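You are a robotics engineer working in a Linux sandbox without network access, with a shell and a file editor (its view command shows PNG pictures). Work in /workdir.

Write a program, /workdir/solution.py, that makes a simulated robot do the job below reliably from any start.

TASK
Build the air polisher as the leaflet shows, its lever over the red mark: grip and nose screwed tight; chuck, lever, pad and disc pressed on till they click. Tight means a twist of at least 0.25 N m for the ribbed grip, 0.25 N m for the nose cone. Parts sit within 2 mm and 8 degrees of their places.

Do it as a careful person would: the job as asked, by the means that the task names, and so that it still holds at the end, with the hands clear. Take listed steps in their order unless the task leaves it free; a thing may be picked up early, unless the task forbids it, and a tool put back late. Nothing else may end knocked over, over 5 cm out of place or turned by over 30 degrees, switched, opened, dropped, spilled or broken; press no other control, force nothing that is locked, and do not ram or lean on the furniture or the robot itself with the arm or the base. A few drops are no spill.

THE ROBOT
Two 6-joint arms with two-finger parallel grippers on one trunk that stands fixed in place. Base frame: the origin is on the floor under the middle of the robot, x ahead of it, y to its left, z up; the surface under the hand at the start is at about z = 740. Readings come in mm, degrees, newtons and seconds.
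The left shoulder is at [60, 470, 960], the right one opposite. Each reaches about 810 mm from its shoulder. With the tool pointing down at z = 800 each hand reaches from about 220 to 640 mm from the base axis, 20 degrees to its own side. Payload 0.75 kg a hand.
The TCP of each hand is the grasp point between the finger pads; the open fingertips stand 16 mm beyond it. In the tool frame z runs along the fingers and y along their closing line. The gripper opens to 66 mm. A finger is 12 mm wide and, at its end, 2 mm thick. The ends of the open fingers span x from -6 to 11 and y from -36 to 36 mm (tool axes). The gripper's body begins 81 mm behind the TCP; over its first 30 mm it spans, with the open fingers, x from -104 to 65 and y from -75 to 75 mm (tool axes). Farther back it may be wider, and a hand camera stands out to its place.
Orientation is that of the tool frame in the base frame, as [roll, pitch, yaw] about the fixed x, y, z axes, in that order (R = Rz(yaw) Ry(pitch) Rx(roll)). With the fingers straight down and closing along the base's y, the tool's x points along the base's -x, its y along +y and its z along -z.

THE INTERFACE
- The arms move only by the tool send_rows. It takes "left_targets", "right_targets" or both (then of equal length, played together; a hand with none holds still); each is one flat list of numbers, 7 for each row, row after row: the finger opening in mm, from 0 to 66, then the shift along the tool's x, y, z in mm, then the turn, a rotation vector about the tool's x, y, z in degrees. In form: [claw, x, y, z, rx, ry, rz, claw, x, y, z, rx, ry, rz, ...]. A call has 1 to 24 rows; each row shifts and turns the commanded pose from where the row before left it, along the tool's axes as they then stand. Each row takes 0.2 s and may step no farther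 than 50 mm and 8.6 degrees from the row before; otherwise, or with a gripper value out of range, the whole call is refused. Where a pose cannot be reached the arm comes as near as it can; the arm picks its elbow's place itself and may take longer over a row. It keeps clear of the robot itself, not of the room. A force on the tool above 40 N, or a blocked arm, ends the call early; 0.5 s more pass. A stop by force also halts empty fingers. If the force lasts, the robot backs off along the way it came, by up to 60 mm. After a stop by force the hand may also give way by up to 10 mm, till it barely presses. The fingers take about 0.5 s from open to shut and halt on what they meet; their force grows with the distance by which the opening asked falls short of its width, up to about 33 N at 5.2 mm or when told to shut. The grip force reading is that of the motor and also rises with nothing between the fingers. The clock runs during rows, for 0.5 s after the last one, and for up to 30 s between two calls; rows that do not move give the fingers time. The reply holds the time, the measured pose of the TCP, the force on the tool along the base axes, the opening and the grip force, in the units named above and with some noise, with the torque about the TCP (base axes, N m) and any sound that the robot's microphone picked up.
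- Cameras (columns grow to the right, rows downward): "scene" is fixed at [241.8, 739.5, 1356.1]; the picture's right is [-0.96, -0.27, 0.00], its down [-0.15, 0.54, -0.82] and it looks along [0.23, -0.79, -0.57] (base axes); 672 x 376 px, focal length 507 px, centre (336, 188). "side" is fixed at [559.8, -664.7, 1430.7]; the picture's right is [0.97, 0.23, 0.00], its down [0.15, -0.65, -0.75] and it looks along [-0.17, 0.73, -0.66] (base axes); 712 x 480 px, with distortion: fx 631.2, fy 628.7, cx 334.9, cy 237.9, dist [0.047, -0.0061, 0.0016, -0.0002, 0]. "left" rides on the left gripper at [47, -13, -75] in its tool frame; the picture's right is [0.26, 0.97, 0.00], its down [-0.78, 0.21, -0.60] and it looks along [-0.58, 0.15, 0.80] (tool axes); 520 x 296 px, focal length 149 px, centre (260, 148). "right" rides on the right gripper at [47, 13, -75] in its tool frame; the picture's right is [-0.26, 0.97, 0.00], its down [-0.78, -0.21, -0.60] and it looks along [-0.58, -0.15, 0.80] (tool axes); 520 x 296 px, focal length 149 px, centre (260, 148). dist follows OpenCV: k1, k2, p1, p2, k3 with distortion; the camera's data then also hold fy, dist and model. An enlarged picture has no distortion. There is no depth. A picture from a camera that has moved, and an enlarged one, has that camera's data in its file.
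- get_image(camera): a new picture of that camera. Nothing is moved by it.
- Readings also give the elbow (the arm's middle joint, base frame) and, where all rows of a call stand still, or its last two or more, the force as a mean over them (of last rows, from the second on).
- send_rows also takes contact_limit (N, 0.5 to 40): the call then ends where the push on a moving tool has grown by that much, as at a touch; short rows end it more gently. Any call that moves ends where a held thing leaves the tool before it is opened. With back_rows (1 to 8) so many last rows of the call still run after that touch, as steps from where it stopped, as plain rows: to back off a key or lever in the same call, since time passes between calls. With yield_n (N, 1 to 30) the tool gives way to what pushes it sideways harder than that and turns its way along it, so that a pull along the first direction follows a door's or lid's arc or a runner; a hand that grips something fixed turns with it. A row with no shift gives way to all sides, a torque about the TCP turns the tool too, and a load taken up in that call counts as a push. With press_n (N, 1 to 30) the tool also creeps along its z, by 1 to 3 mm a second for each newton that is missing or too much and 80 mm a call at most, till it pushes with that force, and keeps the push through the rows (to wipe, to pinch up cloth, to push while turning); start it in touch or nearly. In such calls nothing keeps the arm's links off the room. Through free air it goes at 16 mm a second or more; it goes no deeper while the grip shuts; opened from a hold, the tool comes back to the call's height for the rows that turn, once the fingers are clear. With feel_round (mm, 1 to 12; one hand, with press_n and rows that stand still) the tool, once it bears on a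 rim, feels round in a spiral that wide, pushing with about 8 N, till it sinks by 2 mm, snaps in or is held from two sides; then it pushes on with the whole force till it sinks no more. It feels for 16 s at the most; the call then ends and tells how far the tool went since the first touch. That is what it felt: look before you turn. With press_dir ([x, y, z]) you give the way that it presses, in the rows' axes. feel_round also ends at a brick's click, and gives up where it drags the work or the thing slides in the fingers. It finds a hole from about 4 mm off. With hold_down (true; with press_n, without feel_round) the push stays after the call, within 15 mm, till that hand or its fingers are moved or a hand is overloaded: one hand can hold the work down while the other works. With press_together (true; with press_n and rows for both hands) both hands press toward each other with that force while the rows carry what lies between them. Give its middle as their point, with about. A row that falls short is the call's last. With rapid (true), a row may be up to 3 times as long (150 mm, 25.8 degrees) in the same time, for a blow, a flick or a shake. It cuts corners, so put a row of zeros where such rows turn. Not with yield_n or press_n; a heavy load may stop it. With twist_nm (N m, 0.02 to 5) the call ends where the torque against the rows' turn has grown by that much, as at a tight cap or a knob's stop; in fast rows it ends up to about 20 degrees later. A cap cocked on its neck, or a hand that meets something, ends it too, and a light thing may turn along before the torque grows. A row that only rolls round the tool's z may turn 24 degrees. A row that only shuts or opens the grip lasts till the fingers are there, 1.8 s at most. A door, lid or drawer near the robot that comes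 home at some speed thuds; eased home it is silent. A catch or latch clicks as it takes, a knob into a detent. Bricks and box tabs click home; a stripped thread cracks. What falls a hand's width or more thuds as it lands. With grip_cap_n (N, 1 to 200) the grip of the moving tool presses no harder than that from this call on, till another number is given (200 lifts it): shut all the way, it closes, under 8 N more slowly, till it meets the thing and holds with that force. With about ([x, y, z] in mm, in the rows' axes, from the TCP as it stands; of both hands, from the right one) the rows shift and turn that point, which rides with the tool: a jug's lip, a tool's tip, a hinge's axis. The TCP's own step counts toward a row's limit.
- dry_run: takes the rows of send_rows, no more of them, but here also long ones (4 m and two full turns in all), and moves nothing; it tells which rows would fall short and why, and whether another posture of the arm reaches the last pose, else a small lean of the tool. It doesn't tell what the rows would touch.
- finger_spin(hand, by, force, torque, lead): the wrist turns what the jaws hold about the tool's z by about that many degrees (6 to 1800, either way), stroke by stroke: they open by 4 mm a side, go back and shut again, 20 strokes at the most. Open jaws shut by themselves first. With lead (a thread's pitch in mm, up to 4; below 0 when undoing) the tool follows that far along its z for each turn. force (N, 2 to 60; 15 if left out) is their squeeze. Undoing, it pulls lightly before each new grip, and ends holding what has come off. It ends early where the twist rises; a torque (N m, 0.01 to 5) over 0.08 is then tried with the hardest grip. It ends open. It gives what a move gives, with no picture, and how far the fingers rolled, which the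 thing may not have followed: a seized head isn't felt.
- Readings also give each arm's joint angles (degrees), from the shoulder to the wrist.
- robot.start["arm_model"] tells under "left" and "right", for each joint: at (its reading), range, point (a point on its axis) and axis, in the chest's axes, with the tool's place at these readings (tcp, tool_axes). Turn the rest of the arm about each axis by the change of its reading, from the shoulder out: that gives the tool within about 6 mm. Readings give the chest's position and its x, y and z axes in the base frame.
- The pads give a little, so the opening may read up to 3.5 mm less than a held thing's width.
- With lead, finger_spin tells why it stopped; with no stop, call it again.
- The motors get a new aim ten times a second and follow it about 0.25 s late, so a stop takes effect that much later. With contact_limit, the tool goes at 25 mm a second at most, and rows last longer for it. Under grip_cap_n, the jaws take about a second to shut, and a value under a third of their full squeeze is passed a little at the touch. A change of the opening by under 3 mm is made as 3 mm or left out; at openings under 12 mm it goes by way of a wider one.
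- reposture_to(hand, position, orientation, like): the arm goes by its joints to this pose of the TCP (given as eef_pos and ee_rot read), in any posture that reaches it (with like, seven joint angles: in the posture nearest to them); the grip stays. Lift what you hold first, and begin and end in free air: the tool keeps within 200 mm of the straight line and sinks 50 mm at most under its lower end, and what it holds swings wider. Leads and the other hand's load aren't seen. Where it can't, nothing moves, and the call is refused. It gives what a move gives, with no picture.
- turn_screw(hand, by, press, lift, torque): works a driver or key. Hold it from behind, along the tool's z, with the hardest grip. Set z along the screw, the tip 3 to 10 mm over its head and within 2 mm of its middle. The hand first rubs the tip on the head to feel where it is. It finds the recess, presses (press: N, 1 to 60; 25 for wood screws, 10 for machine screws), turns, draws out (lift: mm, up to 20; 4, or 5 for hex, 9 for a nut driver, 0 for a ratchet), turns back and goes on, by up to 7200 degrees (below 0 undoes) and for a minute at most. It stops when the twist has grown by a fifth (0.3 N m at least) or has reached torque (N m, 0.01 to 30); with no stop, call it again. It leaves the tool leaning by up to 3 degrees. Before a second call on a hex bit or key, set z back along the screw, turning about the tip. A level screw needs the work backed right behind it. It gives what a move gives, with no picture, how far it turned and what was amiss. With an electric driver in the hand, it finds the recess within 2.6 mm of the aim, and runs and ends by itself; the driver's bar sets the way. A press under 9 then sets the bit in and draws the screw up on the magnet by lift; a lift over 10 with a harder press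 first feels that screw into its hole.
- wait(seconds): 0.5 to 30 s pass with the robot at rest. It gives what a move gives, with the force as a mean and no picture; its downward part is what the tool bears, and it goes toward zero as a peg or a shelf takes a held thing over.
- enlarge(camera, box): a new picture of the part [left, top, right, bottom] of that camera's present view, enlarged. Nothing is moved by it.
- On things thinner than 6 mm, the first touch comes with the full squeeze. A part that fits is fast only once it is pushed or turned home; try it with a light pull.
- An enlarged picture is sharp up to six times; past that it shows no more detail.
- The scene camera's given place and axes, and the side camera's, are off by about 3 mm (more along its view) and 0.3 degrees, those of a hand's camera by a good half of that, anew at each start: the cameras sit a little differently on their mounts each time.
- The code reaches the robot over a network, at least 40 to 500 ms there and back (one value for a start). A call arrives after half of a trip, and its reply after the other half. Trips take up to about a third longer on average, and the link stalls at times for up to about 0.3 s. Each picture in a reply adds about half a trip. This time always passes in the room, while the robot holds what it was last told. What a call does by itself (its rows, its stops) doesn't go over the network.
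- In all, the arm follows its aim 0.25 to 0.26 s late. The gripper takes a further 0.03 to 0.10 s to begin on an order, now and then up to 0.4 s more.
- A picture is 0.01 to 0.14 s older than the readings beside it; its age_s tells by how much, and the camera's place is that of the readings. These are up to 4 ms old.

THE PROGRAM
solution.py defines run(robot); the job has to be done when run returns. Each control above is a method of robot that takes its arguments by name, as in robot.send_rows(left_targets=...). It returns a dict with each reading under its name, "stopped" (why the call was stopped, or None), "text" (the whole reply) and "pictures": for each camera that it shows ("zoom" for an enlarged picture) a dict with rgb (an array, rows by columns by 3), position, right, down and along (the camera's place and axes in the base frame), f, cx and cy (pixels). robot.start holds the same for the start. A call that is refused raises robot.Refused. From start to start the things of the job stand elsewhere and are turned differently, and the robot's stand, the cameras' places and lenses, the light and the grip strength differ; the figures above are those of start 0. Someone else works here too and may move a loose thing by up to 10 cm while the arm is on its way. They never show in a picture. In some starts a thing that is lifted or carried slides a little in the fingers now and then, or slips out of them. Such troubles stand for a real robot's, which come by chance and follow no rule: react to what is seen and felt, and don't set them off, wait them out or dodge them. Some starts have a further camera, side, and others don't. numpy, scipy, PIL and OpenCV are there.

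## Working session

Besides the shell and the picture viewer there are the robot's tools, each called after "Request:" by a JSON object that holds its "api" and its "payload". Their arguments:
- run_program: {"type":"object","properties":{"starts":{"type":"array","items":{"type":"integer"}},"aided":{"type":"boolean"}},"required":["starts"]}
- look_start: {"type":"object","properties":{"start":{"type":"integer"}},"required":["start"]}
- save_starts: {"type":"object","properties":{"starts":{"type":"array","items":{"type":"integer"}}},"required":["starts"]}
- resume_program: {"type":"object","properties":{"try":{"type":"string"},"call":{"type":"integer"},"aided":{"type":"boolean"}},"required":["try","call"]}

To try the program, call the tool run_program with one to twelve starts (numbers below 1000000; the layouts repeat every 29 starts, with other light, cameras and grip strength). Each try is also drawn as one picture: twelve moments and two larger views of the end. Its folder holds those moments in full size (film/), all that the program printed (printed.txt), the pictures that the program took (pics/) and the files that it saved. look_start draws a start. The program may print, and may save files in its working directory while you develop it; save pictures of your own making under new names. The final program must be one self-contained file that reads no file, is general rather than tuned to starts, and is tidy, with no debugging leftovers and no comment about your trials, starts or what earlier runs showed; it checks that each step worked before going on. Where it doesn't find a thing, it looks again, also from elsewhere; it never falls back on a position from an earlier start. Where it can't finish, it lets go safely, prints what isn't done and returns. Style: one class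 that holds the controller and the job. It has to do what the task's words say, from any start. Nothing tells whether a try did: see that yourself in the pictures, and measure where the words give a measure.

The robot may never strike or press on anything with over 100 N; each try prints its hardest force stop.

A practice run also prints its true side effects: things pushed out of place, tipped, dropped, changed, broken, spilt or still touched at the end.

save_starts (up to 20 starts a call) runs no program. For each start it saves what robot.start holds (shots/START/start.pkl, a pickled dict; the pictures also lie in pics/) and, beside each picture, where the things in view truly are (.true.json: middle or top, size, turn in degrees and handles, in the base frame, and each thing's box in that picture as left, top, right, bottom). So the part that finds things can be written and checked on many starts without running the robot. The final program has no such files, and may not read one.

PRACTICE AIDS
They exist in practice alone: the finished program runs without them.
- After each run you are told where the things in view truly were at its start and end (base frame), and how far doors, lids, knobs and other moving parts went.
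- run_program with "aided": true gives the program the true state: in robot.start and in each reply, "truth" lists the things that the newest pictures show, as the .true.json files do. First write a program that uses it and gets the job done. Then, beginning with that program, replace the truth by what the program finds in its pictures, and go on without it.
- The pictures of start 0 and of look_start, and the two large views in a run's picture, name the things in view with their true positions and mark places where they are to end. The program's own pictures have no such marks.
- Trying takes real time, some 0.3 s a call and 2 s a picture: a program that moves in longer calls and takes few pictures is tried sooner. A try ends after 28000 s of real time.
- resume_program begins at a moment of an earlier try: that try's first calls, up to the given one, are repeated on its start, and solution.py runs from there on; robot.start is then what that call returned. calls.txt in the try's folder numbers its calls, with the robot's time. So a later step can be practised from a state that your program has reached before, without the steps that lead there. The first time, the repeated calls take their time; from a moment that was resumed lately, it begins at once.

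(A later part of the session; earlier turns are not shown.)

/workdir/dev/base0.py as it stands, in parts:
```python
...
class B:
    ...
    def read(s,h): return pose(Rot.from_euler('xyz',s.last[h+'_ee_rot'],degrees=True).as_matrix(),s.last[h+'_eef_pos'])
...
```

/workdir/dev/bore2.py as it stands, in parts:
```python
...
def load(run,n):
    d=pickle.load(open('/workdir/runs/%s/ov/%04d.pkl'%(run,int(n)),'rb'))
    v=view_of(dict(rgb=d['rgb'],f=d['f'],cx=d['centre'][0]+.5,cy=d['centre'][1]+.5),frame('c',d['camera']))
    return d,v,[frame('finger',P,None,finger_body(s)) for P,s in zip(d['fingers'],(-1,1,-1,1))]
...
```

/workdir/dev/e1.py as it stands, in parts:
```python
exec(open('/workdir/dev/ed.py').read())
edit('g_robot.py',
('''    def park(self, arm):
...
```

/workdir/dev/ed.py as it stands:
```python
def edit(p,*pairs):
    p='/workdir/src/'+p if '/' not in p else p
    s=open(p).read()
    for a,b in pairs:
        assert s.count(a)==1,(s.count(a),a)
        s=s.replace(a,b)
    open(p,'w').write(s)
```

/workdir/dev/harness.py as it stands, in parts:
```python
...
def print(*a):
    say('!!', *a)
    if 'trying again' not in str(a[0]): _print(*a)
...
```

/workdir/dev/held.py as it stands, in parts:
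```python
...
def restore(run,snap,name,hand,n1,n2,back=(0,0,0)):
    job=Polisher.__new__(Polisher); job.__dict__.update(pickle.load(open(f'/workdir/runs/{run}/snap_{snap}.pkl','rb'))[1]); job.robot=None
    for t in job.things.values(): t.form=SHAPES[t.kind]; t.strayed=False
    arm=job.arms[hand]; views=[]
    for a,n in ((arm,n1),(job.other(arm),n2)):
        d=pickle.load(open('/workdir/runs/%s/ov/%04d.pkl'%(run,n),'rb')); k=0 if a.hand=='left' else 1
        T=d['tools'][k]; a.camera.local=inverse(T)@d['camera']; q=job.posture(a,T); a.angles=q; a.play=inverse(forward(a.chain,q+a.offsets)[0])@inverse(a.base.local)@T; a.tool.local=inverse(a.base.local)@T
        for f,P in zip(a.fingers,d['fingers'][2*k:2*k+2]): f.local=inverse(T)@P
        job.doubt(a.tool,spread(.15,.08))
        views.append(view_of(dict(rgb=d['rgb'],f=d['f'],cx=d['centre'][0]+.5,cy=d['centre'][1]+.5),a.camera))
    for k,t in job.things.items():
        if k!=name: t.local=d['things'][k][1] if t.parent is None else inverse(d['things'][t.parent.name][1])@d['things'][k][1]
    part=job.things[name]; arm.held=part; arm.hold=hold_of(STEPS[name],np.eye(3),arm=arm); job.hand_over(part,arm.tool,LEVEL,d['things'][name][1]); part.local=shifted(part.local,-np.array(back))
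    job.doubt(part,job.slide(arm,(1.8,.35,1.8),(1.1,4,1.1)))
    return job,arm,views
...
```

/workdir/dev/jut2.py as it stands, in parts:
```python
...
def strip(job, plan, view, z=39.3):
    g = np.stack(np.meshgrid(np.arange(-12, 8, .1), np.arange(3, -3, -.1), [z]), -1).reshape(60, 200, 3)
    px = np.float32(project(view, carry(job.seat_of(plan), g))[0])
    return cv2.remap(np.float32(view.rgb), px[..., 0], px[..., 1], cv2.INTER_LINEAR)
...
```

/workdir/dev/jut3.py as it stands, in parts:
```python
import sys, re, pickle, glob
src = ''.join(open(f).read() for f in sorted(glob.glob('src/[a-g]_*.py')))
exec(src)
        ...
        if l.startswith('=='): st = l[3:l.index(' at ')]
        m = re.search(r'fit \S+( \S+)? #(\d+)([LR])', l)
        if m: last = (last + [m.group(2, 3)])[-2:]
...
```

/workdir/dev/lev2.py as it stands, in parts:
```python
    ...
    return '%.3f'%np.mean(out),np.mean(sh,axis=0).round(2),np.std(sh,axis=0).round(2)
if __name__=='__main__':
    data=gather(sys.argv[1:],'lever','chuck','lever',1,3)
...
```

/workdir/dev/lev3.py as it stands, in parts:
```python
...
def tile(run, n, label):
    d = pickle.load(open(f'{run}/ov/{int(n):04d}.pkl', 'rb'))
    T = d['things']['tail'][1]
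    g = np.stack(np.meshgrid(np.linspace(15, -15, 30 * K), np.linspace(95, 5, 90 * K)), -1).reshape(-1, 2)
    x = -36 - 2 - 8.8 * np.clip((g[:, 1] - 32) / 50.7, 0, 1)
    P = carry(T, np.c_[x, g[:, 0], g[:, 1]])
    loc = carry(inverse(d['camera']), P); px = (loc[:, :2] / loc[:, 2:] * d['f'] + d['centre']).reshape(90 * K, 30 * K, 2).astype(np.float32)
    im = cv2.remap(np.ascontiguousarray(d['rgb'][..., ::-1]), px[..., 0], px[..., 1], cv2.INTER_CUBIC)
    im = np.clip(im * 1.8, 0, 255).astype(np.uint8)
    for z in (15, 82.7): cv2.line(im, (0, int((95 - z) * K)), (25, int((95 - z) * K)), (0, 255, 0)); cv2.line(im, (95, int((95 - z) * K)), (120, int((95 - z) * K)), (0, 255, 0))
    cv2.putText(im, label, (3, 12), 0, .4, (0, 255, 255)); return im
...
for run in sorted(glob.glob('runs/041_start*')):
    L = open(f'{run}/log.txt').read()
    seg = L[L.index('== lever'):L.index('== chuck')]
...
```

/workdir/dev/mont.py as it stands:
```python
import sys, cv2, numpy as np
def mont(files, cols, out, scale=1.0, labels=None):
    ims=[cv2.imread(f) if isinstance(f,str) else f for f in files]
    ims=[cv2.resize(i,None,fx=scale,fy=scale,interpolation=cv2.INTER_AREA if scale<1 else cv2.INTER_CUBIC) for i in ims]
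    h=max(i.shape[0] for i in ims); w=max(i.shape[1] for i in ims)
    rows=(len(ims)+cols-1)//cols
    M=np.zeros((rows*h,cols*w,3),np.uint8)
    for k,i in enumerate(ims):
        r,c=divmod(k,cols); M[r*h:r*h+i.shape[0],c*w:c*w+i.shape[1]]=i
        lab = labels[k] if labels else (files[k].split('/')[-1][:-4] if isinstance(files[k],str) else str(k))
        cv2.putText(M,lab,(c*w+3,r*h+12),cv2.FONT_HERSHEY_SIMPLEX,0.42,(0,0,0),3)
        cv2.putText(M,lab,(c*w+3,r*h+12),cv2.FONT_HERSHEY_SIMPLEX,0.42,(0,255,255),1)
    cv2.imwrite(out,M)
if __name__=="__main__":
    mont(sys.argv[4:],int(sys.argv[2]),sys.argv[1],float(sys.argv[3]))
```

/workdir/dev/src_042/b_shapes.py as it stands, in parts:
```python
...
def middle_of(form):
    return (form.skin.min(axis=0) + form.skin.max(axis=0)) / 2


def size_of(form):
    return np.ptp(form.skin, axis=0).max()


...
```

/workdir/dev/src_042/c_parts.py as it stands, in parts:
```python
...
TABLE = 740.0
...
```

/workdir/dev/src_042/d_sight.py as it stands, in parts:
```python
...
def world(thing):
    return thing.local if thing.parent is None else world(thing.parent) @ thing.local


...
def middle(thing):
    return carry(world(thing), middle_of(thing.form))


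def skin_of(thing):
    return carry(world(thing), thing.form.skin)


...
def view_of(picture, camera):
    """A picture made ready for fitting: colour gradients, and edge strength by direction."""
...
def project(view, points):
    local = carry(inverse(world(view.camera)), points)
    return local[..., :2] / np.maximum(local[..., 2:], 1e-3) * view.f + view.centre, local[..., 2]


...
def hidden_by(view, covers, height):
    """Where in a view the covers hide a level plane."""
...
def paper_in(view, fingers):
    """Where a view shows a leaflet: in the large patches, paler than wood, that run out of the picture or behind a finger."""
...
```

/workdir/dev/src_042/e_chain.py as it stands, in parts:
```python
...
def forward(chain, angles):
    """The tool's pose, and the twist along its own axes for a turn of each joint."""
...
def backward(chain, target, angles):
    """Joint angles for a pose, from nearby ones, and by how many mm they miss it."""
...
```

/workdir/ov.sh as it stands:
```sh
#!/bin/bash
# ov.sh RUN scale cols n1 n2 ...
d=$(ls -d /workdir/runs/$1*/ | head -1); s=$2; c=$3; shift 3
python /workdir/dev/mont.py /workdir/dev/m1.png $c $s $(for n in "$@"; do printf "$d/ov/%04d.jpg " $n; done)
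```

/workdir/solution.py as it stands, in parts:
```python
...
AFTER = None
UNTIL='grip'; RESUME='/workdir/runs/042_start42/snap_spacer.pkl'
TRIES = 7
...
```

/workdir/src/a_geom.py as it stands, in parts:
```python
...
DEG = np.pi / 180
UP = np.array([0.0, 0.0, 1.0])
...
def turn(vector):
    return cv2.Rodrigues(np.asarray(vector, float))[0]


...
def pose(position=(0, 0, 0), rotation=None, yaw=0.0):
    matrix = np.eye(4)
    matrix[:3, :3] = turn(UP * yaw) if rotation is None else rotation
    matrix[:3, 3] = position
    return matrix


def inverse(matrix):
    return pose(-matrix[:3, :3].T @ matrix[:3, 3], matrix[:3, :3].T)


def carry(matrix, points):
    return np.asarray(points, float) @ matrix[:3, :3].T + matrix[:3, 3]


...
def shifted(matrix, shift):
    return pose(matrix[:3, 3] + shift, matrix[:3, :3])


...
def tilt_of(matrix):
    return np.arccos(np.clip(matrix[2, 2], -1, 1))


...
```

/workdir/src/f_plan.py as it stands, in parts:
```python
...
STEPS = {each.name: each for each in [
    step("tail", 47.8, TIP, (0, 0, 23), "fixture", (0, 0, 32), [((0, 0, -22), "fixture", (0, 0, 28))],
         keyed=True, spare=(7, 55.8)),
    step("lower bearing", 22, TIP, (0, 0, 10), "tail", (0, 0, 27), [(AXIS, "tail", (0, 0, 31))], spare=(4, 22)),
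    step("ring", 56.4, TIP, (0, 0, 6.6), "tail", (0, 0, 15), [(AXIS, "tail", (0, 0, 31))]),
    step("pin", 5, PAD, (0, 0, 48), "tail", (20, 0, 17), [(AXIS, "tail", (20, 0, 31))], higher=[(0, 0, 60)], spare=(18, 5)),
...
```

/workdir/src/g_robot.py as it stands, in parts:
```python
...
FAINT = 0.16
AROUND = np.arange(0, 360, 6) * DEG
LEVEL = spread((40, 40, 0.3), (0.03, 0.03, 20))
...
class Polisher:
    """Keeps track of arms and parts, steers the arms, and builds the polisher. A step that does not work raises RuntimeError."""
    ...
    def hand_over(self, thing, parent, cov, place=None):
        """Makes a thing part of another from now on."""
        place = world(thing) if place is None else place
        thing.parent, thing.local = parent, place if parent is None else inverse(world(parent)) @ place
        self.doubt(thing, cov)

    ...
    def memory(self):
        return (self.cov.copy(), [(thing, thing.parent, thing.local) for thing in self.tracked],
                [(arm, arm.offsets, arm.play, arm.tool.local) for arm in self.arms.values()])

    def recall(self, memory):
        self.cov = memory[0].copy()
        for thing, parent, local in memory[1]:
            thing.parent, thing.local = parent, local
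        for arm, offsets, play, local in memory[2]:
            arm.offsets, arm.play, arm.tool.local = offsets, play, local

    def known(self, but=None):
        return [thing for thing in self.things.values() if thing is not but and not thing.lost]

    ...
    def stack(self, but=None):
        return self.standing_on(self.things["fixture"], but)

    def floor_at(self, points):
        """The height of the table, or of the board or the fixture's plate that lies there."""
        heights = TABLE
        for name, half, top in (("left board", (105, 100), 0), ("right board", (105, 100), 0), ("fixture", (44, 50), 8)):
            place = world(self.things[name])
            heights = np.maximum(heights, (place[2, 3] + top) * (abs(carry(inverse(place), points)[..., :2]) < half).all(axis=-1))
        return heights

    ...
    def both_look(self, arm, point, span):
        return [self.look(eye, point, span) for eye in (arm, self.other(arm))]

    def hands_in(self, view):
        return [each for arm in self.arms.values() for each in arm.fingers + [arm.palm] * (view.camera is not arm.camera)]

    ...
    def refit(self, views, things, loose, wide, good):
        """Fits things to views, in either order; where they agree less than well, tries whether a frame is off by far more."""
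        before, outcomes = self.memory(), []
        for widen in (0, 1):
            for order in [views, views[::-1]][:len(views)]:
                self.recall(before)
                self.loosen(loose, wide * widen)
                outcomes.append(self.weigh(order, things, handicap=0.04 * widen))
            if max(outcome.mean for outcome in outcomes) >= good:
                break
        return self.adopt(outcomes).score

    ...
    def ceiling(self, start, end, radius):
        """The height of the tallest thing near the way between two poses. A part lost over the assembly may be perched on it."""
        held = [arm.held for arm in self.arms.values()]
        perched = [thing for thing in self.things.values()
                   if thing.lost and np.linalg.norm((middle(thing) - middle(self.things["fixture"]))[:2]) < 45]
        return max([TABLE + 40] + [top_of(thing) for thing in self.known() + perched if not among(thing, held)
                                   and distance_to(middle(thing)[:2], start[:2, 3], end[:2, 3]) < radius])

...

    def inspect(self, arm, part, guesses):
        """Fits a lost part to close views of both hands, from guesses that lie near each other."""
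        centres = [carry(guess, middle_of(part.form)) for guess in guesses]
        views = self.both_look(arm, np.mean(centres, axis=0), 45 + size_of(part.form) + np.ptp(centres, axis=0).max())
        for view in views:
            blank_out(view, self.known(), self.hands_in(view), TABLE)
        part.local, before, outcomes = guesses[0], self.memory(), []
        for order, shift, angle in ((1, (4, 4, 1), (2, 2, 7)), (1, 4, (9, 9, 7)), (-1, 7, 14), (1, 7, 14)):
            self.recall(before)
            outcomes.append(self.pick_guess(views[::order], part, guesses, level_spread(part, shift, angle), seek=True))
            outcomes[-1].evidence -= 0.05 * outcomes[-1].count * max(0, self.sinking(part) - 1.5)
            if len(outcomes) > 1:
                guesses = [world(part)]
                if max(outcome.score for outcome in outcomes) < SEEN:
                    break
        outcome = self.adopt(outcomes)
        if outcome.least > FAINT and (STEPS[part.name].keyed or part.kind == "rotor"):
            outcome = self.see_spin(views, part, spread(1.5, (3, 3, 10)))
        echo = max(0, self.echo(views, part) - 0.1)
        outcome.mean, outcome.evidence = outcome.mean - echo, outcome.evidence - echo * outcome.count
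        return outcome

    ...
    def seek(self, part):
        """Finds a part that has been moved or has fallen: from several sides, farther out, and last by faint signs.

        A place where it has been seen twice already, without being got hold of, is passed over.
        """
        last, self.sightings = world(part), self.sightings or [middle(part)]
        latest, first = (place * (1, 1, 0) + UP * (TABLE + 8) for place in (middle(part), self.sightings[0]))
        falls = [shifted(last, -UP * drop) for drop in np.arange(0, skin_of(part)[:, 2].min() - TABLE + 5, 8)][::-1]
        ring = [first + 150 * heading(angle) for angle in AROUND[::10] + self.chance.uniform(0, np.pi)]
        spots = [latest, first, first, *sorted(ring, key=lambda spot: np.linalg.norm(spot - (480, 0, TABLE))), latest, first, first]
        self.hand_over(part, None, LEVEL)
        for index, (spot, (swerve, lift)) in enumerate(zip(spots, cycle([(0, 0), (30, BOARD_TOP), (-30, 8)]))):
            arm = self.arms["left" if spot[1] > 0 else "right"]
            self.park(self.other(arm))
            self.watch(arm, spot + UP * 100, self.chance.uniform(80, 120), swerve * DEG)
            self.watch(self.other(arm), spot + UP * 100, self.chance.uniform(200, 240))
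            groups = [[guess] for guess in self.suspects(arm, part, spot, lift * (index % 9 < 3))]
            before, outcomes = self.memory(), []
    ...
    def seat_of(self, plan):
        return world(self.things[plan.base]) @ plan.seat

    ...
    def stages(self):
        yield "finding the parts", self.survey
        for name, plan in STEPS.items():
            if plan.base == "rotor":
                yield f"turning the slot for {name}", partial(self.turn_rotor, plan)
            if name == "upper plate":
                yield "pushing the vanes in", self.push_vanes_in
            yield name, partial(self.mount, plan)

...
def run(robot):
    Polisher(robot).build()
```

```bash
cd /workdir && sed -n 1,316p src/d_sight.py
```

```text
# ---------------------------------------------------------------- fitting shapes to pictures

BINS = 8


def frame(name, local, parent=None, form=None):
    """A rigid thing: its pose in its parent, and its shape if it has one."""
    return SimpleNamespace(name=name, local=local, parent=parent, form=form, slot=None, lost=False, strayed=False)


def world(thing):
    return thing.local if thing.parent is None else world(thing.parent) @ thing.local


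def lineage(thing):
    return [] if thing is None else [thing] + lineage(thing.parent)


def middle(thing):
    return carry(world(thing), middle_of(thing.form))


def skin_of(thing):
    return carry(world(thing), thing.form.skin)


def top_of(thing):
    return skin_of(thing)[:, 2].max()


def level_spread(thing, shift, angle):
    """A covariance of a thing's pose, along the base axes and about its middle."""
    return spread(shift, angle, pose(middle_of(thing.form), world(thing)[:3, :3].T))


def among(thing, things):
    return any(thing is each for each in things)


def count_of(samples):
    return sum(len(sample.points) for sample in samples)


def view_of(picture, camera):
    """A picture made ready for fitting: colour gradients, and edge strength by direction."""
    image = cv2.GaussianBlur(np.asarray(picture["rgb"], np.float32), (0, 0), 0.9)
    gx, gy = (cv2.Sobel(image, cv2.CV_32F, *order, scale=0.125) for order in ((1, 0), (0, 1)))
    xx, yy, xy = ((a * b).mean(axis=2) for a, b in ((gx, gx), (gy, gy), (gx, gy)))
    floor = 0.7 + 1.5 * np.sqrt(np.median(xx + yy)) + 0.012 * cv2.blur(image.mean(axis=2), (7, 7))
    tensor = np.dstack([xx - yy, 2 * xy]) / (floor ** 2)[..., None]
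    return SimpleNamespace(camera=camera, f=float(picture["f"]), rgb=picture["rgb"], gx=gx, gy=gy, floor=floor,
                           centre=np.array([picture["cx"], picture["cy"]]) - 0.5, size=np.array(image.shape[1::-1]),
                           tensor=tensor, maps={})


def edge_maps(view, blur):
    """For each direction, how near each pixel is to an edge of that direction."""
    if blur not in view.maps:
        layers = []
        for angle in np.arange(BINS) * 2 * np.pi / BINS:
            along = view.tensor @ np.float32([np.cos(angle), np.sin(angle)])
            power = np.maximum(2.5 * along - 1.5 * np.linalg.norm(view.tensor, axis=2), 0)
            layer = cv2.GaussianBlur(1 - 1 / np.sqrt(1 + 0.5 * power), (0, 0), blur)
            layers.append(layer - cv2.GaussianBlur(layer, (0, 0), 2 * blur + 3))
        view.maps[blur] = np.pad(np.array(layers) * np.hypot(1, blur / 1.5), ((0, 0), (1, 1), (1, 1)))
    return view.maps[blur]


def project(view, points):
    local = carry(inverse(world(view.camera)), points)
    return local[..., :2] / np.maximum(local[..., 2:], 1e-3) * view.f + view.centre, local[..., 2]


def ray_of(view, pixels):
    camera = world(view.camera)
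    flat = (np.asarray(pixels, float) - view.centre) / view.f
    return camera[:3, 3], flat @ camera[:3, :2].T + camera[:3, 2]


def redness(view, point):
    """By what share of its brightness red exceeds green around a point."""
    red, green, blue = cv2.getRectSubPix(np.float32(view.rgb), (3, 3), tuple(project(view, point)[0])).mean(axis=(0, 1))
    return (red - green) / (red + green + blue + 1)


def visible_edges(view, things, covers, pitch=4.0, margin=0):
    """Samples, about pitch pixels apart, of those edges of the things that the view should show."""
    eye = world(view.camera)[:3, 3]
    samples = []
    for thing in things:
        place = world(thing)
        points, tangents, outward, labels = outline_of(thing.form, carry(inverse(place), eye))
        pixels, depth = project(view, carry(place, points))
        length = np.linalg.norm(project(view, carry(place, points + tangents * SPACING))[0] - pixels, axis=1)
        keep = (depth > 20) & (pixels > 2 - margin).all(axis=1) & (pixels < view.size - 3 + margin).all(axis=1)
        keep &= np.diff(np.floor(np.cumsum(np.minimum(length, pitch)) / pitch), prepend=0) > 0
        keep = np.flatnonzero(keep)
        lifted = carry(place, points + 0.25 * outward)
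        for cover in [thing] + [each for each in covers if each is not thing]:
            if len(keep):
                back = inverse(world(cover))
                keep = keep[~hides(cover.form, carry(back, lifted[keep]), carry(back, eye))]
        if len(keep):
            samples.append(SimpleNamespace(view=view, thing=thing, points=points[keep], tangents=tangents[keep],
                                           labels=labels[keep]))
    return samples


def linearise(sample, free):
    """Pixels, edge normals, depths, and how the pixels move with each free frame's twist."""
    view, place = sample.view, world(sample.thing)
    camera = world(view.camera)
    points = carry(place, sample.points)
    pixels, depth = project(view, points)
    flat = (pixels - view.centre) / view.f
    gain = (camera[:3, :2].T[None] - flat[:, :, None] * camera[:3, 2]) * (view.f / depth)[:, None, None]
    along = unit(np.einsum("nij,nj->ni", gain, sample.tangents @ place[:3, :3].T))
    jacobian = np.zeros((len(points), 2, 6 * len(free)))
    carried, seeing = lineage(sample.thing), lineage(view.camera)
    for index, thing in enumerate(free):
        sign = among(thing, carried) - among(thing, seeing)
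        if sign:
            axes = world(thing)
            local = gain @ axes[:3, :3]
            jacobian[:, :, 6 * index:6 * index + 3] = sign * local
            jacobian[:, :, 6 * index + 3:6 * index + 6] = sign * np.cross(carry(inverse(axes), points)[:, None], local)
    return pixels, along[:, ::-1] * (1, -1), depth, jacobian


def nearest_edges(view, pixels, normals, reach):
    """Along each normal: the offset of the likeliest edge in the picture and its strength (0 to 1)."""
    offsets = np.arange(-np.ceil(reach * 2 + 1.5), np.ceil(reach * 2 + 1.5) + 0.1, 0.5)
    tangents = normals[:, ::-1] * (1, -1)
    gx = gy = 0
    for slide in (-1.2, 1.2):
        spots = (pixels + slide * tangents)[:, None] + offsets[:, None] * normals[:, None]
        u, v = np.float32(spots[..., 0]), np.float32(spots[..., 1])
        gx = gx + 0.5 * cv2.remap(view.gx, u, v, cv2.INTER_CUBIC)
        gy = gy + 0.5 * cv2.remap(view.gy, u, v, cv2.INTER_CUBIC)
    across = ((gx * normals[:, :1, None] + gy * normals[:, 1:, None]) ** 2).mean(axis=2)
    along = ((gx * tangents[:, :1, None] + gy * tangents[:, 1:, None]) ** 2).mean(axis=2)
    floor = cv2.remap(view.floor, u, v, cv2.INTER_LINEAR, borderMode=cv2.BORDER_REPLICATE)
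    strength = 1 - 1 / np.sqrt(1 + 0.5 * np.maximum(across - 4 * along, 0) / floor ** 2)
    size = np.sqrt(across)
    before, middle, after = size[:, :-2], size[:, 1:-1], size[:, 2:]
    peak = (middle > before) & (middle >= after)
    exact = offsets[1:-1] + 0.25 * (before - after) / np.minimum(before - 2 * middle + after, -1e-9)
    strength = np.where(peak, strength[:, 1:-1], 0)
    best = np.argmax(strength * size[:, 1:-1] ** 0.25 * np.exp(-0.5 * (exact / reach) ** 2), axis=1)
    rows = np.arange(len(best))
    return np.where(strength[rows, best] > 0, exact[rows, best], 0), strength[rows, best]


def nudge(free, twists):
    for thing, twist in zip(free, np.reshape(twists, (-1, 6))):
        thing.local = thing.local @ step_of(twist)


def edge_noise(view, depth):
    """Pixels by which one sample may be off; neighbours err together, which the factor allows for."""
    return 2.5 * np.hypot(0.35, 0.1 * view.f / depth)


def refine(samples, free, priors, cov, reaches):
    """Gauss-Newton on the free frames, from their priors and the edges; gives the joint covariance."""
    stiffness = np.linalg.inv(cov)
    for reach in reaches:
        offset = np.concatenate([twist_between(prior, thing.local) for prior, thing in zip(priors, free)])
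        rows = [(np.zeros((0, len(offset))), np.zeros(0), np.zeros(0), np.zeros(0))]
        for sample in samples:
            pixels, normals, depth, jacobian = linearise(sample, free)
            width = np.maximum(reach, 0.2 * sample.view.f / np.median(depth))
            gap, strength = nearest_edges(sample.view, pixels, normals, width)
            rows.append((np.einsum("ni,nij->nj", normals, jacobian), gap,
                         strength / edge_noise(sample.view, depth) ** 2, np.full(len(gap), width)))
        slope, gap, trust, width = (np.concatenate(column) for column in zip(*rows))
        change = np.zeros(len(offset))
        for _ in range(3):
            weight = trust / (1 + ((gap - slope @ change) / (0.9 * width)) ** 2) ** 2
            normal = stiffness + slope.T @ (slope * weight[:, None])
            change = np.linalg.solve(normal, slope.T @ (weight * gap) - stiffness @ offset)
        nudge(free, change)
    return np.linalg.inv(normal)


def agreement(samples):
    """Per sample: how well an edge in the picture bears it out (0 to 1)."""
    scores = [np.zeros(0)]
    for sample in samples:
        pixels, normals, depth, _ = linearise(sample, [])
        width = max(1.0, 0.3 * sample.view.f / np.median(depth))
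        gap, strength = nearest_edges(sample.view, pixels, normals, width)
        scores.append(strength * np.exp(-0.5 * (gap / width) ** 2))
    return np.concatenate(scores)


def search(samples, free, cov, tries=3):
    """Moves the free frames to where the samples of one view fit best, within their uncertainty."""
    view = samples[0].view
    pixels, normals, _, jacobian = (np.concatenate(column) for column in zip(*(linearise(s, free) for s in samples)))
    every = slice(None, None, len(pixels) // 350 + 1)
    pixels, normals, jacobian = pixels[every], normals[every], jacobian[every]
    bins = np.rint(np.arctan2(normals[:, 1], normals[:, 0]) / np.pi * BINS).astype(int) % BINS
    root = np.linalg.cholesky(cov)
    moves = (jacobian @ root).reshape(2 * len(pixels), -1)
    powers, modes = np.linalg.eigh(moves.T @ moves / len(pixels))
    modes, sizes = modes.T[powers > 0.16][::-1], np.sqrt(powers[powers > 0.16])[::-1]
    if not len(sizes):
        return
    moves = np.float32(moves @ modes.T)
    chance = np.random.default_rng(0)

    def merit(guesses, blur):
        spots = (np.float32(guesses) @ moves.T).reshape(len(guesses), -1, 2) + np.float32(pixels + 1.5)
        u, v = (np.clip(spots[..., k], 0, view.size[k] + 1).astype(np.int32) for k in (0, 1))
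        return edge_maps(view, blur)[bins, v, u].mean(axis=1) - 0.002 * (guesses ** 2).sum(axis=1)

    blur = float(np.clip(np.rint(max(sizes[0] / 8, sizes[min(2, len(sizes) - 1)] / 3)), 2, 5))
    guesses = chance.standard_normal((5000, len(sizes))) * np.where(sizes > 0.5 * sizes[0], 1.6, 1.0)
    guesses[0] = 0
    guesses = guesses[np.argsort(-merit(guesses, blur))]
    priors, results = [thing.local for thing in free], []
    for _ in range(tries):
        best = guesses[0]
        guesses = guesses[np.linalg.norm((guesses - best) * sizes, axis=1) > 2.5 * blur]
        for level in (blur, blur, 2.0, 2.0, 1.0, 1.0):
            crowd = best + chance.standard_normal((300, len(sizes))) * np.minimum(0.8 * level / sizes, 0.8)
            crowd[0] = best
            best = crowd[np.argsort(-merit(crowd, level))[:8]].mean(axis=0)
        nudge(free, root @ modes.T @ best)
        refine(samples, free, priors, cov, (3, 2, 1.5, 1))
        offset = np.concatenate([twist_between(prior, thing.local) for prior, thing in zip(priors, free)])
        doubt = 0.002 * (np.linalg.solve(root, offset) ** 2).sum()
        results.append((agreement(samples).mean() - doubt, [thing.local for thing in free]))
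        for thing, prior in zip(free, priors):
            thing.local = prior
        if not len(guesses):
            break
    for thing, local in zip(free, max(results, key=lambda result: result[0])[1]):
        thing.local = local


def hidden_by(view, covers, height):
    """Where in a view the covers hide a level plane."""
    pixels = np.stack(np.meshgrid(*(np.arange(0, size, 2) for size in view.size)), axis=-1)
    eye, rays = ray_of(view, pixels.reshape(-1, 2))
    floor = eye + rays * (height - eye[2]) / np.minimum(rays[:, 2:], -0.05)
    backs = [inverse(world(cover)) for cover in covers]
    mask = np.any([hides(cover.form, carry(back, floor), carry(back, eye)) for cover, back in zip(covers, backs)], axis=0)
    return cv2.resize(np.uint8(mask).reshape(pixels.shape[:2]), tuple(view.size.tolist()), interpolation=cv2.INTER_NEAREST)


def paper_in(view, fingers):
    """Where a view shows a leaflet: in the large patches, paler than wood, that run out of the picture or behind a finger."""
    red, _, blue = cv2.split(cv2.blur(np.float32(view.rgb), (3, 3)) + 1)
    wood = blue <= red * np.clip(1.25 * np.percentile((blue / red)[red >= np.median(red)], 20), 0.7, 0.85)
    pale = np.uint8(~wood & (blue > 1.4 * np.median(np.append(blue[wood], 90))))
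    rim, mask = cv2.dilate(hidden_by(view, fingers, TABLE), np.ones((7, 7)), borderValue=1), np.zeros_like(pale)
    for patch in cv2.findContours(cv2.morphologyEx(pale, cv2.MORPH_OPEN, np.ones((7, 7))), cv2.RETR_EXTERNAL, cv2.CHAIN_APPROX_NONE)[0]:
        if cv2.contourArea(patch) > 300 and rim[patch[:, 0, 1], patch[:, 0, 0]].sum() > 15:
            cv2.fillConvexPoly(mask, cv2.convexHull(patch), 1)
    return cv2.dilate(mask, np.ones((7, 7)))


def blank_out(view, things, covers, height):
    """Wipes from a view the leaflets, the edges and outlines of known things, and all that the covers hide of a level plane."""
    mask = hidden_by(view, covers, height) | paper_in(view, [cover for cover in covers if cover.name == "finger"])
    for sample in visible_edges(view, things, covers, pitch=1.0):
        mask[tuple(np.rint(linearise(sample, [])[0]).astype(int).T[::-1])] = 1
    for thing in things:
        skin = skin_of(thing)
        foot, depth = project(view, skin[skin[:, 2] < skin[:, 2].min() + 0.8])
        if depth.min() > 20 and thing.parent is None:
            cv2.polylines(mask, [cv2.convexHull(np.int32(np.rint(foot)))], True, 1, 2)
    mask = cv2.dilate(mask, np.ones((5, 5), np.uint8)) > 0
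    view.tensor[mask], view.gx[mask], view.gy[mask], view.maps = 0, 0, 0, {}


def merits_of(view, things, shifts, blur):
    """How well a view bears things out, for each of many shifts."""
    back, samples = inverse(world(view.camera)), visible_edges(view, things, things, margin=1000)
    if not samples:
        return np.zeros(len(shifts))
    points = np.concatenate([carry(back @ world(sample.thing), sample.points) for sample in samples])
    normals = np.concatenate([linearise(sample, [])[1] for sample in samples])
    every, moved = slice(None, None, len(points) // 200 + 1), np.float32(shifts @ back[:3, :3].T)
    bins = np.rint(np.arctan2(normals[every, 1], normals[every, 0]) / np.pi * BINS).astype(int) % BINS
    x, y, z = (moved[:, None, k] + np.float32(points[every, k]) for k in range(3))
    gain = np.float32(view.f) / np.maximum(z, 1)
    u, v = (np.clip(each * gain + np.float32(view.centre[k] + 1.5), 0, view.size[k] + 1).astype(np.int32)
            for k, each in enumerate((x, y)))
    return edge_maps(view, blur)[bins, v, u].mean(axis=1)


def scan(views, root, things, centre, radius, yaws, keep=4, rest=np.eye(4), floor=None):
    """Likely poses of a frame with its things, in a resting pose within a radius of the centre, or on the floor there."""
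    scale = views[0].f / max(project(views[0], centre)[1], 80)
    blur = float(np.clip(np.rint(radius * scale / 60), 1, 3))
    stride = 1.3 * blur / scale
    ticks = np.arange(-radius, radius + stride, stride)
    shifts = np.stack(np.meshgrid(ticks, ticks, [0.0]), axis=-1).reshape(-1, 3)
    shifts = shifts[np.linalg.norm(shifts, axis=1) <= radius]
    if floor is not None:
        shifts[:, 2] = floor(centre + shifts) - centre[2]
    kept, parent, merits = root.local, np.eye(4) if root.parent is None else world(root.parent), []
    for yaw in yaws:
        root.local = inverse(parent) @ pose(centre, yaw=yaw) @ rest
        merits.append(sum(merits_of(view, things, shifts, blur) for view in views))
    root.local, merits, found = kept, np.array(merits), []
    for _ in range(keep):
        row, column = np.unravel_index(np.argmax(merits), merits.shape)
        found.append(pose(centre + shifts[column], yaw=yaws[row]) @ rest)
        merits[np.ix_(abs(wrap(yaws - yaws[row])) < 15 * DEG, np.linalg.norm(shifts - shifts[column], axis=1) < 4 * stride)] = -1
    return found
```

```bash
cd /workdir && ./ov.sh 045_start42 0.62 3 859 860 866 867 886 887 952 953 954; grep -n "def resting_poses" -B1 -A22 src/*.py
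```

```text
src/b_shapes.py-105-
src/b_shapes.py:106:def resting_poses(form, flat, even):
src/b_shapes.py-107-    """The poses in which a shape can lie still or lean on something, with its middle over the origin of the floor.
src/b_shapes.py-108-
src/b_shapes.py-109-    A flat one can lie on its sides too; an even one looks the same when it is turned over.
src/b_shapes.py-110-    """
src/b_shapes.py-111-    centre = middle_of(form)
src/b_shapes.py-112-    hull = ConvexHull(form.skin[:, ::2].round(1))
src/b_shapes.py-113-    turns = [(side * np.pi / 2, 0, 0) for side in (-1, 1)[even:] if flat]
src/b_shapes.py-114-    for (x, z, offset), ends in zip(hull.equations, hull.points[hull.simplices]):
src/b_shapes.py-115-        reach, height = (ends - centre[::2]) @ (z, -x), -offset - centre[::2] @ (x, z)
src/b_shapes.py-116-        repeated = (even and z > 0.01) or ((even or not flat) and x < -0.01)
src/b_shapes.py-117-        if reach.min() < 2 and reach.max() > -2 and np.ptp(reach) > 0.5 * height and not repeated:
src/b_shapes.py-118-            turns.append((0, np.arctan2(x, -z), 0))
src/b_shapes.py-119-    turns += [(0, tilt, 0) for tilt in np.array([0, 30, 60, 120][:4 - even]) * DEG if all(abs(tilt - each[1]) > 0.1 or each[0] for each in turns)]
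src/b_shapes.py-120-    return [pose((*(-rotation @ centre)[:2], -(form.skin @ rotation[2]).min()), rotation) for rotation in map(turn, turns)]
src/b_shapes.py-121-
src/b_shapes.py-122-
src/b_shapes.py-123-def outline_of(form, eye):
src/b_shapes.py-124-    """Points, tangents, outward directions and curve numbers of all edges, for an eye in the shape's frame."""
src/b_shapes.py-125-    found = [(form.points, form.tangents, form.outward, form.labels)]
src/b_shapes.py-126-    for index, (r0, z0, r1, z1) in enumerate(form.flanks):
src/b_shapes.py-127-        slope = (r1 - r0) / (z1 - z0)
src/b_shapes.py-128-        cosine = (r0 + slope * (eye[2] - z0)) / max(np.hypot(*eye[:2]), 1e-6)
```

View /workdir/dev/m1.png

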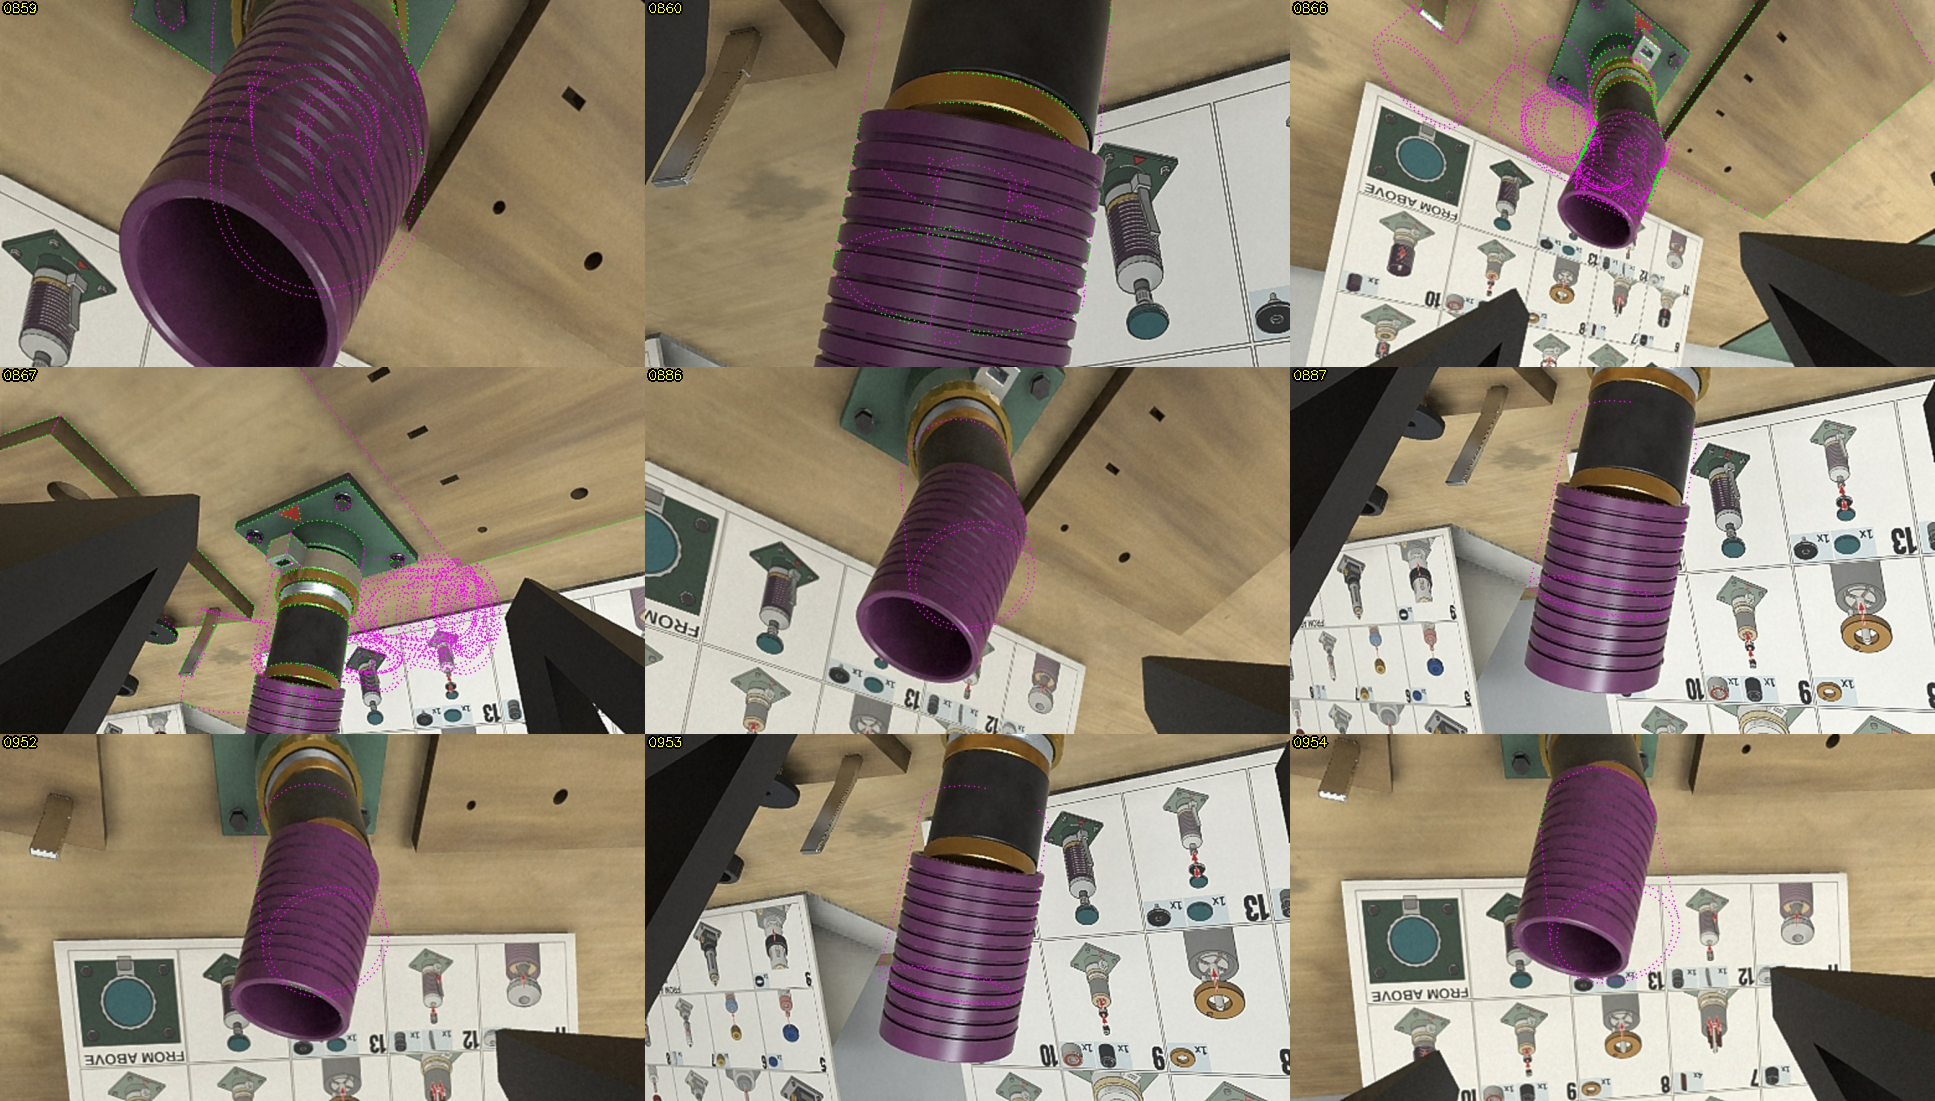

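```bash
cd /workdir && cat > /tmp/e.py <<'EOF'
exec(open('dev/ed.py').read())
edit('d_sight.py',
('''def blank_out(view, things, covers, height):
    """Wipes from a view the leaflets, the edges and outlines of known things, and all that the covers hide of a level plane."""
    mask = hidden_by(view, covers, height) | paper_in(view, [cover for cover in covers if cover.name == "finger"])
''','''def blank_out(view, things, covers, height, paper=True):
    """Wipes from a view the leaflets, the edges and outlines of known things, and all that the covers hide of a level plane."""
    mask = hidden_by(view, covers, height)
    if paper:
        mask |= paper_in(view, [cover for cover in covers if cover.name == "finger"])
'''),
('''def scan(views, root, things, centre, radius, yaws, keep=4, rest=np.eye(4), floor=None):
    """Likely poses of a frame with its things, in a resting pose within a radius of the centre, or on the floor there."""
    scale = views[0].f / max(project(views[0], centre)[1], 80)
    blur = float(np.clip(np.rint(radius * scale / 60), 1, 3))
''','''def scan(views, root, things, centre, radius, yaws, keep=4, rest=np.eye(4), floor=None, rise=0.0):
    """Likely poses of a frame with its things, in a resting pose within a radius of the centre: on the floor, or up to rise higher."""
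    scale = views[0].f / max(project(views[0], centre + UP * rise / 2)[1], 80)
    blur = float(np.clip(np.rint((radius + rise) * scale / 60), 1, 3))
'''),
('''    shifts = np.stack(np.meshgrid(ticks, ticks, [0.0]), axis=-1).reshape(-1, 3)
    shifts = shifts[np.linalg.norm(shifts, axis=1) <= radius]
''','''    shifts = np.stack(np.meshgrid(ticks, ticks, np.arange(0, rise + 0.1, stride)), axis=-1).reshape(-1, 3)
    shifts = shifts[np.linalg.norm(shifts[:, :2], axis=1) <= radius]
'''))
edit('g_robot.py',
('''    def floor_at(self, points):
''','''    def is_over_assembly(self, point):
        return point[2] > TABLE + 45 and np.linalg.norm((point - middle(self.things["fixture"]))[:2]) < 45

    def floor_at(self, points):
'''),
('''        perched = [thing for thing in self.things.values()
                   if thing.lost and np.linalg.norm((middle(thing) - middle(self.things["fixture"]))[:2]) < 45]
''','''        perched = [thing for thing in self.things.values() if thing.lost and self.is_over_assembly(middle(thing))]
'''),
('''    def inspect(self, arm, part, guesses):
''','''    def perches(self, arm, part):
        """Poses, one for each lean, in which a part may have caught on the assembly."""
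        centre, size = middle_of(part.form), size_of(part.form)
        low = pose(middle(self.things["fixture"]))[:3, 3] * (1, 1, 0) + UP * carry(self.seat_of(STEPS[part.name]), centre)[2]
        rise = max(max(map(top_of, self.stack())) + np.ptp(part.form.skin[:, 2]) / 2 - low[2], 10)
        views = self.both_look(arm, low + UP * rise / 2, rise + size + 20)
        for view in views:
            blank_out(view, self.known(), self.hands_in(view), TABLE, paper=False)
        leans = [turn((angle * DEG, 0, 0)) for angle in (0, 8, 16, 24, 32, 90)]
        return [scan(views, part, [part], low, 22, AROUND[::3], 1, pose(-axes @ centre, axes), rise=rise)[0] for axes in leans]

    def inspect(self, arm, part, guesses):
'''),
('''            blank_out(view, self.known(), self.hands_in(view), TABLE)
        part.local, before''','''            blank_out(view, self.known(), self.hands_in(view), TABLE, paper=not self.is_over_assembly(centres[0]))
        part.local, before'''),
('''        falls = [shifted(last, -UP * drop) for drop in np.arange(0, skin_of(part)[:, 2].min() - TABLE + 5, 8)][::-1]
''','''        falls = [shifted(last, -UP * drop) for drop in np.arange(0, skin_of(part)[:, 2].min() - TABLE + 5, 8)][::-1]
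        caught = self.is_over_assembly(self.sightings[0])
'''),
('''            before, outcomes = self.memory(), []
            for guesses in groups + [falls[k:k + 5] for k in range(0, len(falls) * (index % 9 < 3), 5)]:
''','''            if index % 9 < 3:
                groups += [[guess] for guess in self.perches(arm, part)] if caught else [falls[k:k + 5] for k in range(0, len(falls), 5)]
            before, outcomes = self.memory(), []
            for guesses in groups:
'''))
EOF
python /tmp/e.py; sed -i 's/low = pose(middle(self.things\["fixture"\]))\[:3, 3\] \* (1, 1, 0)/low = middle(self.things["fixture"]) * (1, 1, 0)/' src/g_robot.py; grep -n "def size_of" -A4 src/*.py; grep -n "def middle_of" -A3 src/*.py; grep -n "def gaps_to" -A12 src/*.py
cat > dev/perch.py <<'EOF'
import sys, re, pickle, glob, time
src = ''.join(open(f).read() for f in sorted(glob.glob('src/[a-g]_*.py')))
exec(src)
def setup(run, snap, ns):
    n, state = pickle.load(open(f'{run}/snap_{snap}.pkl', 'rb')); job = Polisher.__new__(Polisher); job.__dict__.update(state)
    ds = [(pickle.load(open(f'{run}/ov/{int(n):04d}.pkl', 'rb')), 'left' if h == 'L' else 'right') for n, h in ns]
    for d, hand in ds:
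        a = job.arms[hand]; k = list(job.arms).index(hand)
        want = inverse(a.base.local) @ d['camera'] @ inverse(a.camera.local)
        a.angles = backward(a.chain, want, a.angles + a.offsets)[0] - a.offsets
        a.play = inverse(forward(a.chain, a.angles + a.offsets)[0]) @ want; a.tool.local = want
        for f, w in zip(a.fingers, d['fingers'][2 * k:2 * k + 2]): f.local = pose((0, (inverse(d['tools'][k]) @ w)[1, 3], 0))
    for t in job.things.values():
        if t.name in ('fixture',): t.local = ds[0][0]['things'][t.name][1]
    job.both_look = lambda *a: [view_of(dict(rgb=d['rgb'], f=d['f'], cx=d['centre'][0] + .5, cy=d['centre'][1] + .5), job.arms[h].camera) for d, h in ds]
    return job
def test(run, snap, name, ns):
    job = setup(run, snap, ns); part = job.things[name]; part.lost = True; job.hand_over(part, None, LEVEL)
    t = time.time(); gs = job.perches(None, part); t = time.time() - t; before = job.memory(); res = []
    for g in gs:
        o = job.inspect(None, part, [g])
        touch = cKDTree(np.concatenate([skin_of(s) for s in job.stack()])).query(skin_of(part))[0].min()
        res.append('%s%.2f/%.2f/%d %s t%.0f d%.0f' % ('*' * int(o.mean > .33 and o.least > FAINT and o.count > 60), o.mean, o.least, o.count, middle(part).round().astype(int), tilt_of(world(part)) / DEG, touch)); job.recall(before)
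    print(run[5:], name, '%.0fs' % t, ' | '.join(res), flush=True)
if __name__ == '__main__':
    import shutil
    shutil.copy('runs/042_start42/snap_spacer.pkl', 'runs/045_start42/')
    test('runs/045_start42', 'spacer', 'grip', [(886, 'R'), (887, 'L')])
    test('runs/045_start42', 'spacer', 'grip', [(952, 'R'), (953, 'L')])
    test('runs/042_start42', 'spacer', 'grip', [(867, 'R'), (868, 'L')])
EOF
python dev/perch.py
```

```text
src/b_shapes.py:102:def size_of(form):
src/b_shapes.py-103-    return np.ptp(form.skin, axis=0).max()
src/b_shapes.py-104-
src/b_shapes.py-105-
src/b_shapes.py-106-def resting_poses(form, flat, even):
src/b_shapes.py:98:def middle_of(form):
src/b_shapes.py-99-    return (form.skin.min(axis=0) + form.skin.max(axis=0)) / 2
src/b_shapes.py-100-
src/b_shapes.py-101-
src/b_shapes.py:93:def gaps_to(form, points):
src/b_shapes.py-94-    """About how far each point is from the convex bodies of a shape; negative inside."""
src/b_shapes.py-95-    return np.min([(points @ planes[:, :3].T + planes[:, 3]).max(axis=1) for planes in form.hulls], axis=0)
src/b_shapes.py-96-
src/b_shapes.py-97-
src/b_shapes.py-98-def middle_of(form):
src/b_shapes.py-99-    return (form.skin.min(axis=0) + form.skin.max(axis=0)) / 2
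src/b_shapes.py-100-
src/b_shapes.py-101-
src/b_shapes.py-102-def size_of(form):
src/b_shapes.py-103-    return np.ptp(form.skin, axis=0).max()
src/b_shapes.py-104-
src/b_shapes.py-105-
045_start42 grip 8s 0.31/0.46/374 [509  -9 887] t26 d0 | 0.32/0.46/374 [509  -9 887] t26 d1 | 0.32/0.46/375 [509  -9 888] t26 d1 | 0.32/0.46/374 [509  -9 888] t26 d0 | 0.32/0.47/373 [509  -9 888] t26 d1 | 0.10/0.03/441 [500 -15 895] t92 d0
045_start42 grip 7s *0.35/0.48/362 [509  -9 888] t25 d0 | *0.34/0.47/363 [509  -9 888] t25 d1 | *0.35/0.48/361 [509  -9 887] t25 d1 | *0.35/0.48/363 [509  -9 888] t25 d1 | *0.35/0.48/362 [508  -9 888] t25 d1 | 0.12/0.05/436 [494  -9 897] t88 d1
042_start42 grip 4s *0.37/0.32/208 [508 -10 887] t26 d1 | *0.37/0.32/209 [507  -9 887] t26 d1 | *0.36/0.31/212 [508 -10 887] t26 d2 | *0.38/0.32/209 [508 -10 887] t26 d1 | *0.38/0.32/210 [508  -9 886] t25 d1 | 0.20/0.07/232 [515  -2 876] t90 d0
```

```bash
cd /workdir && cat > dev/perch2.py <<'EOF'
exec(open('dev/perch.py').read().split("if __name__")[0])
names = list(STEPS)
for run in sys.argv[1:]:
    L = open(f'{run}/log.txt').read().split('\n'); items = {}; st = None
    for l in L:
        if l.startswith('=='): st = l[3:l.index(' at ')]
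        m = re.findall(r'#(\d+)([LR])', l)
        if 'guess' in l and len(m) == 2: items[st] = m
    for a, b in zip(names, names[1:]):
        if b == 'upper plate': a = 'turn vane 4'
        if b.startswith('vane') and b != 'vane 2': continue
        if b == 'vane 2': a = 'turn vane 2'
        if a in items:
            try: test(run, a.replace(' ', '_'), b, items[a])
            except Exception as e: print(run, b, 'ERR', repr(e))
EOF
(python dev/perch2.py runs/041_start31 runs/041_start44 > /tmp/p1.txt &  python dev/perch2.py runs/042_start39 runs/042_start58 > /tmp/p2.txt; wait); cat /tmp/p1.txt /tmp/p2.txt | python -c "
import sys
for l in sys.stdin:
    p=l.strip().split(' | '); h=p[0].split('s ',1) if 'ERR' not in l else [l,'']
    import re
    m=re.match(r'(\S+ [a-z0-9 ]+?) (\d+)s (.*)',l.strip())
    if not m: print(l.strip()); continue
    rs=m.group(3).split(' | '); best=max(rs,key=lambda r:(r[0]=='*',float(r.lstrip('*').split('/')[1])>.16,float(r.lstrip('*').split('/')[0])))
    print(m.group(1),m.group(2)+'s',sum(r[0]=='*' for r in rs),best)
"
```

```text
Still running in the background as job /tmp/bash_jobs.1000/639c5b278f9b (pid 14044).
```

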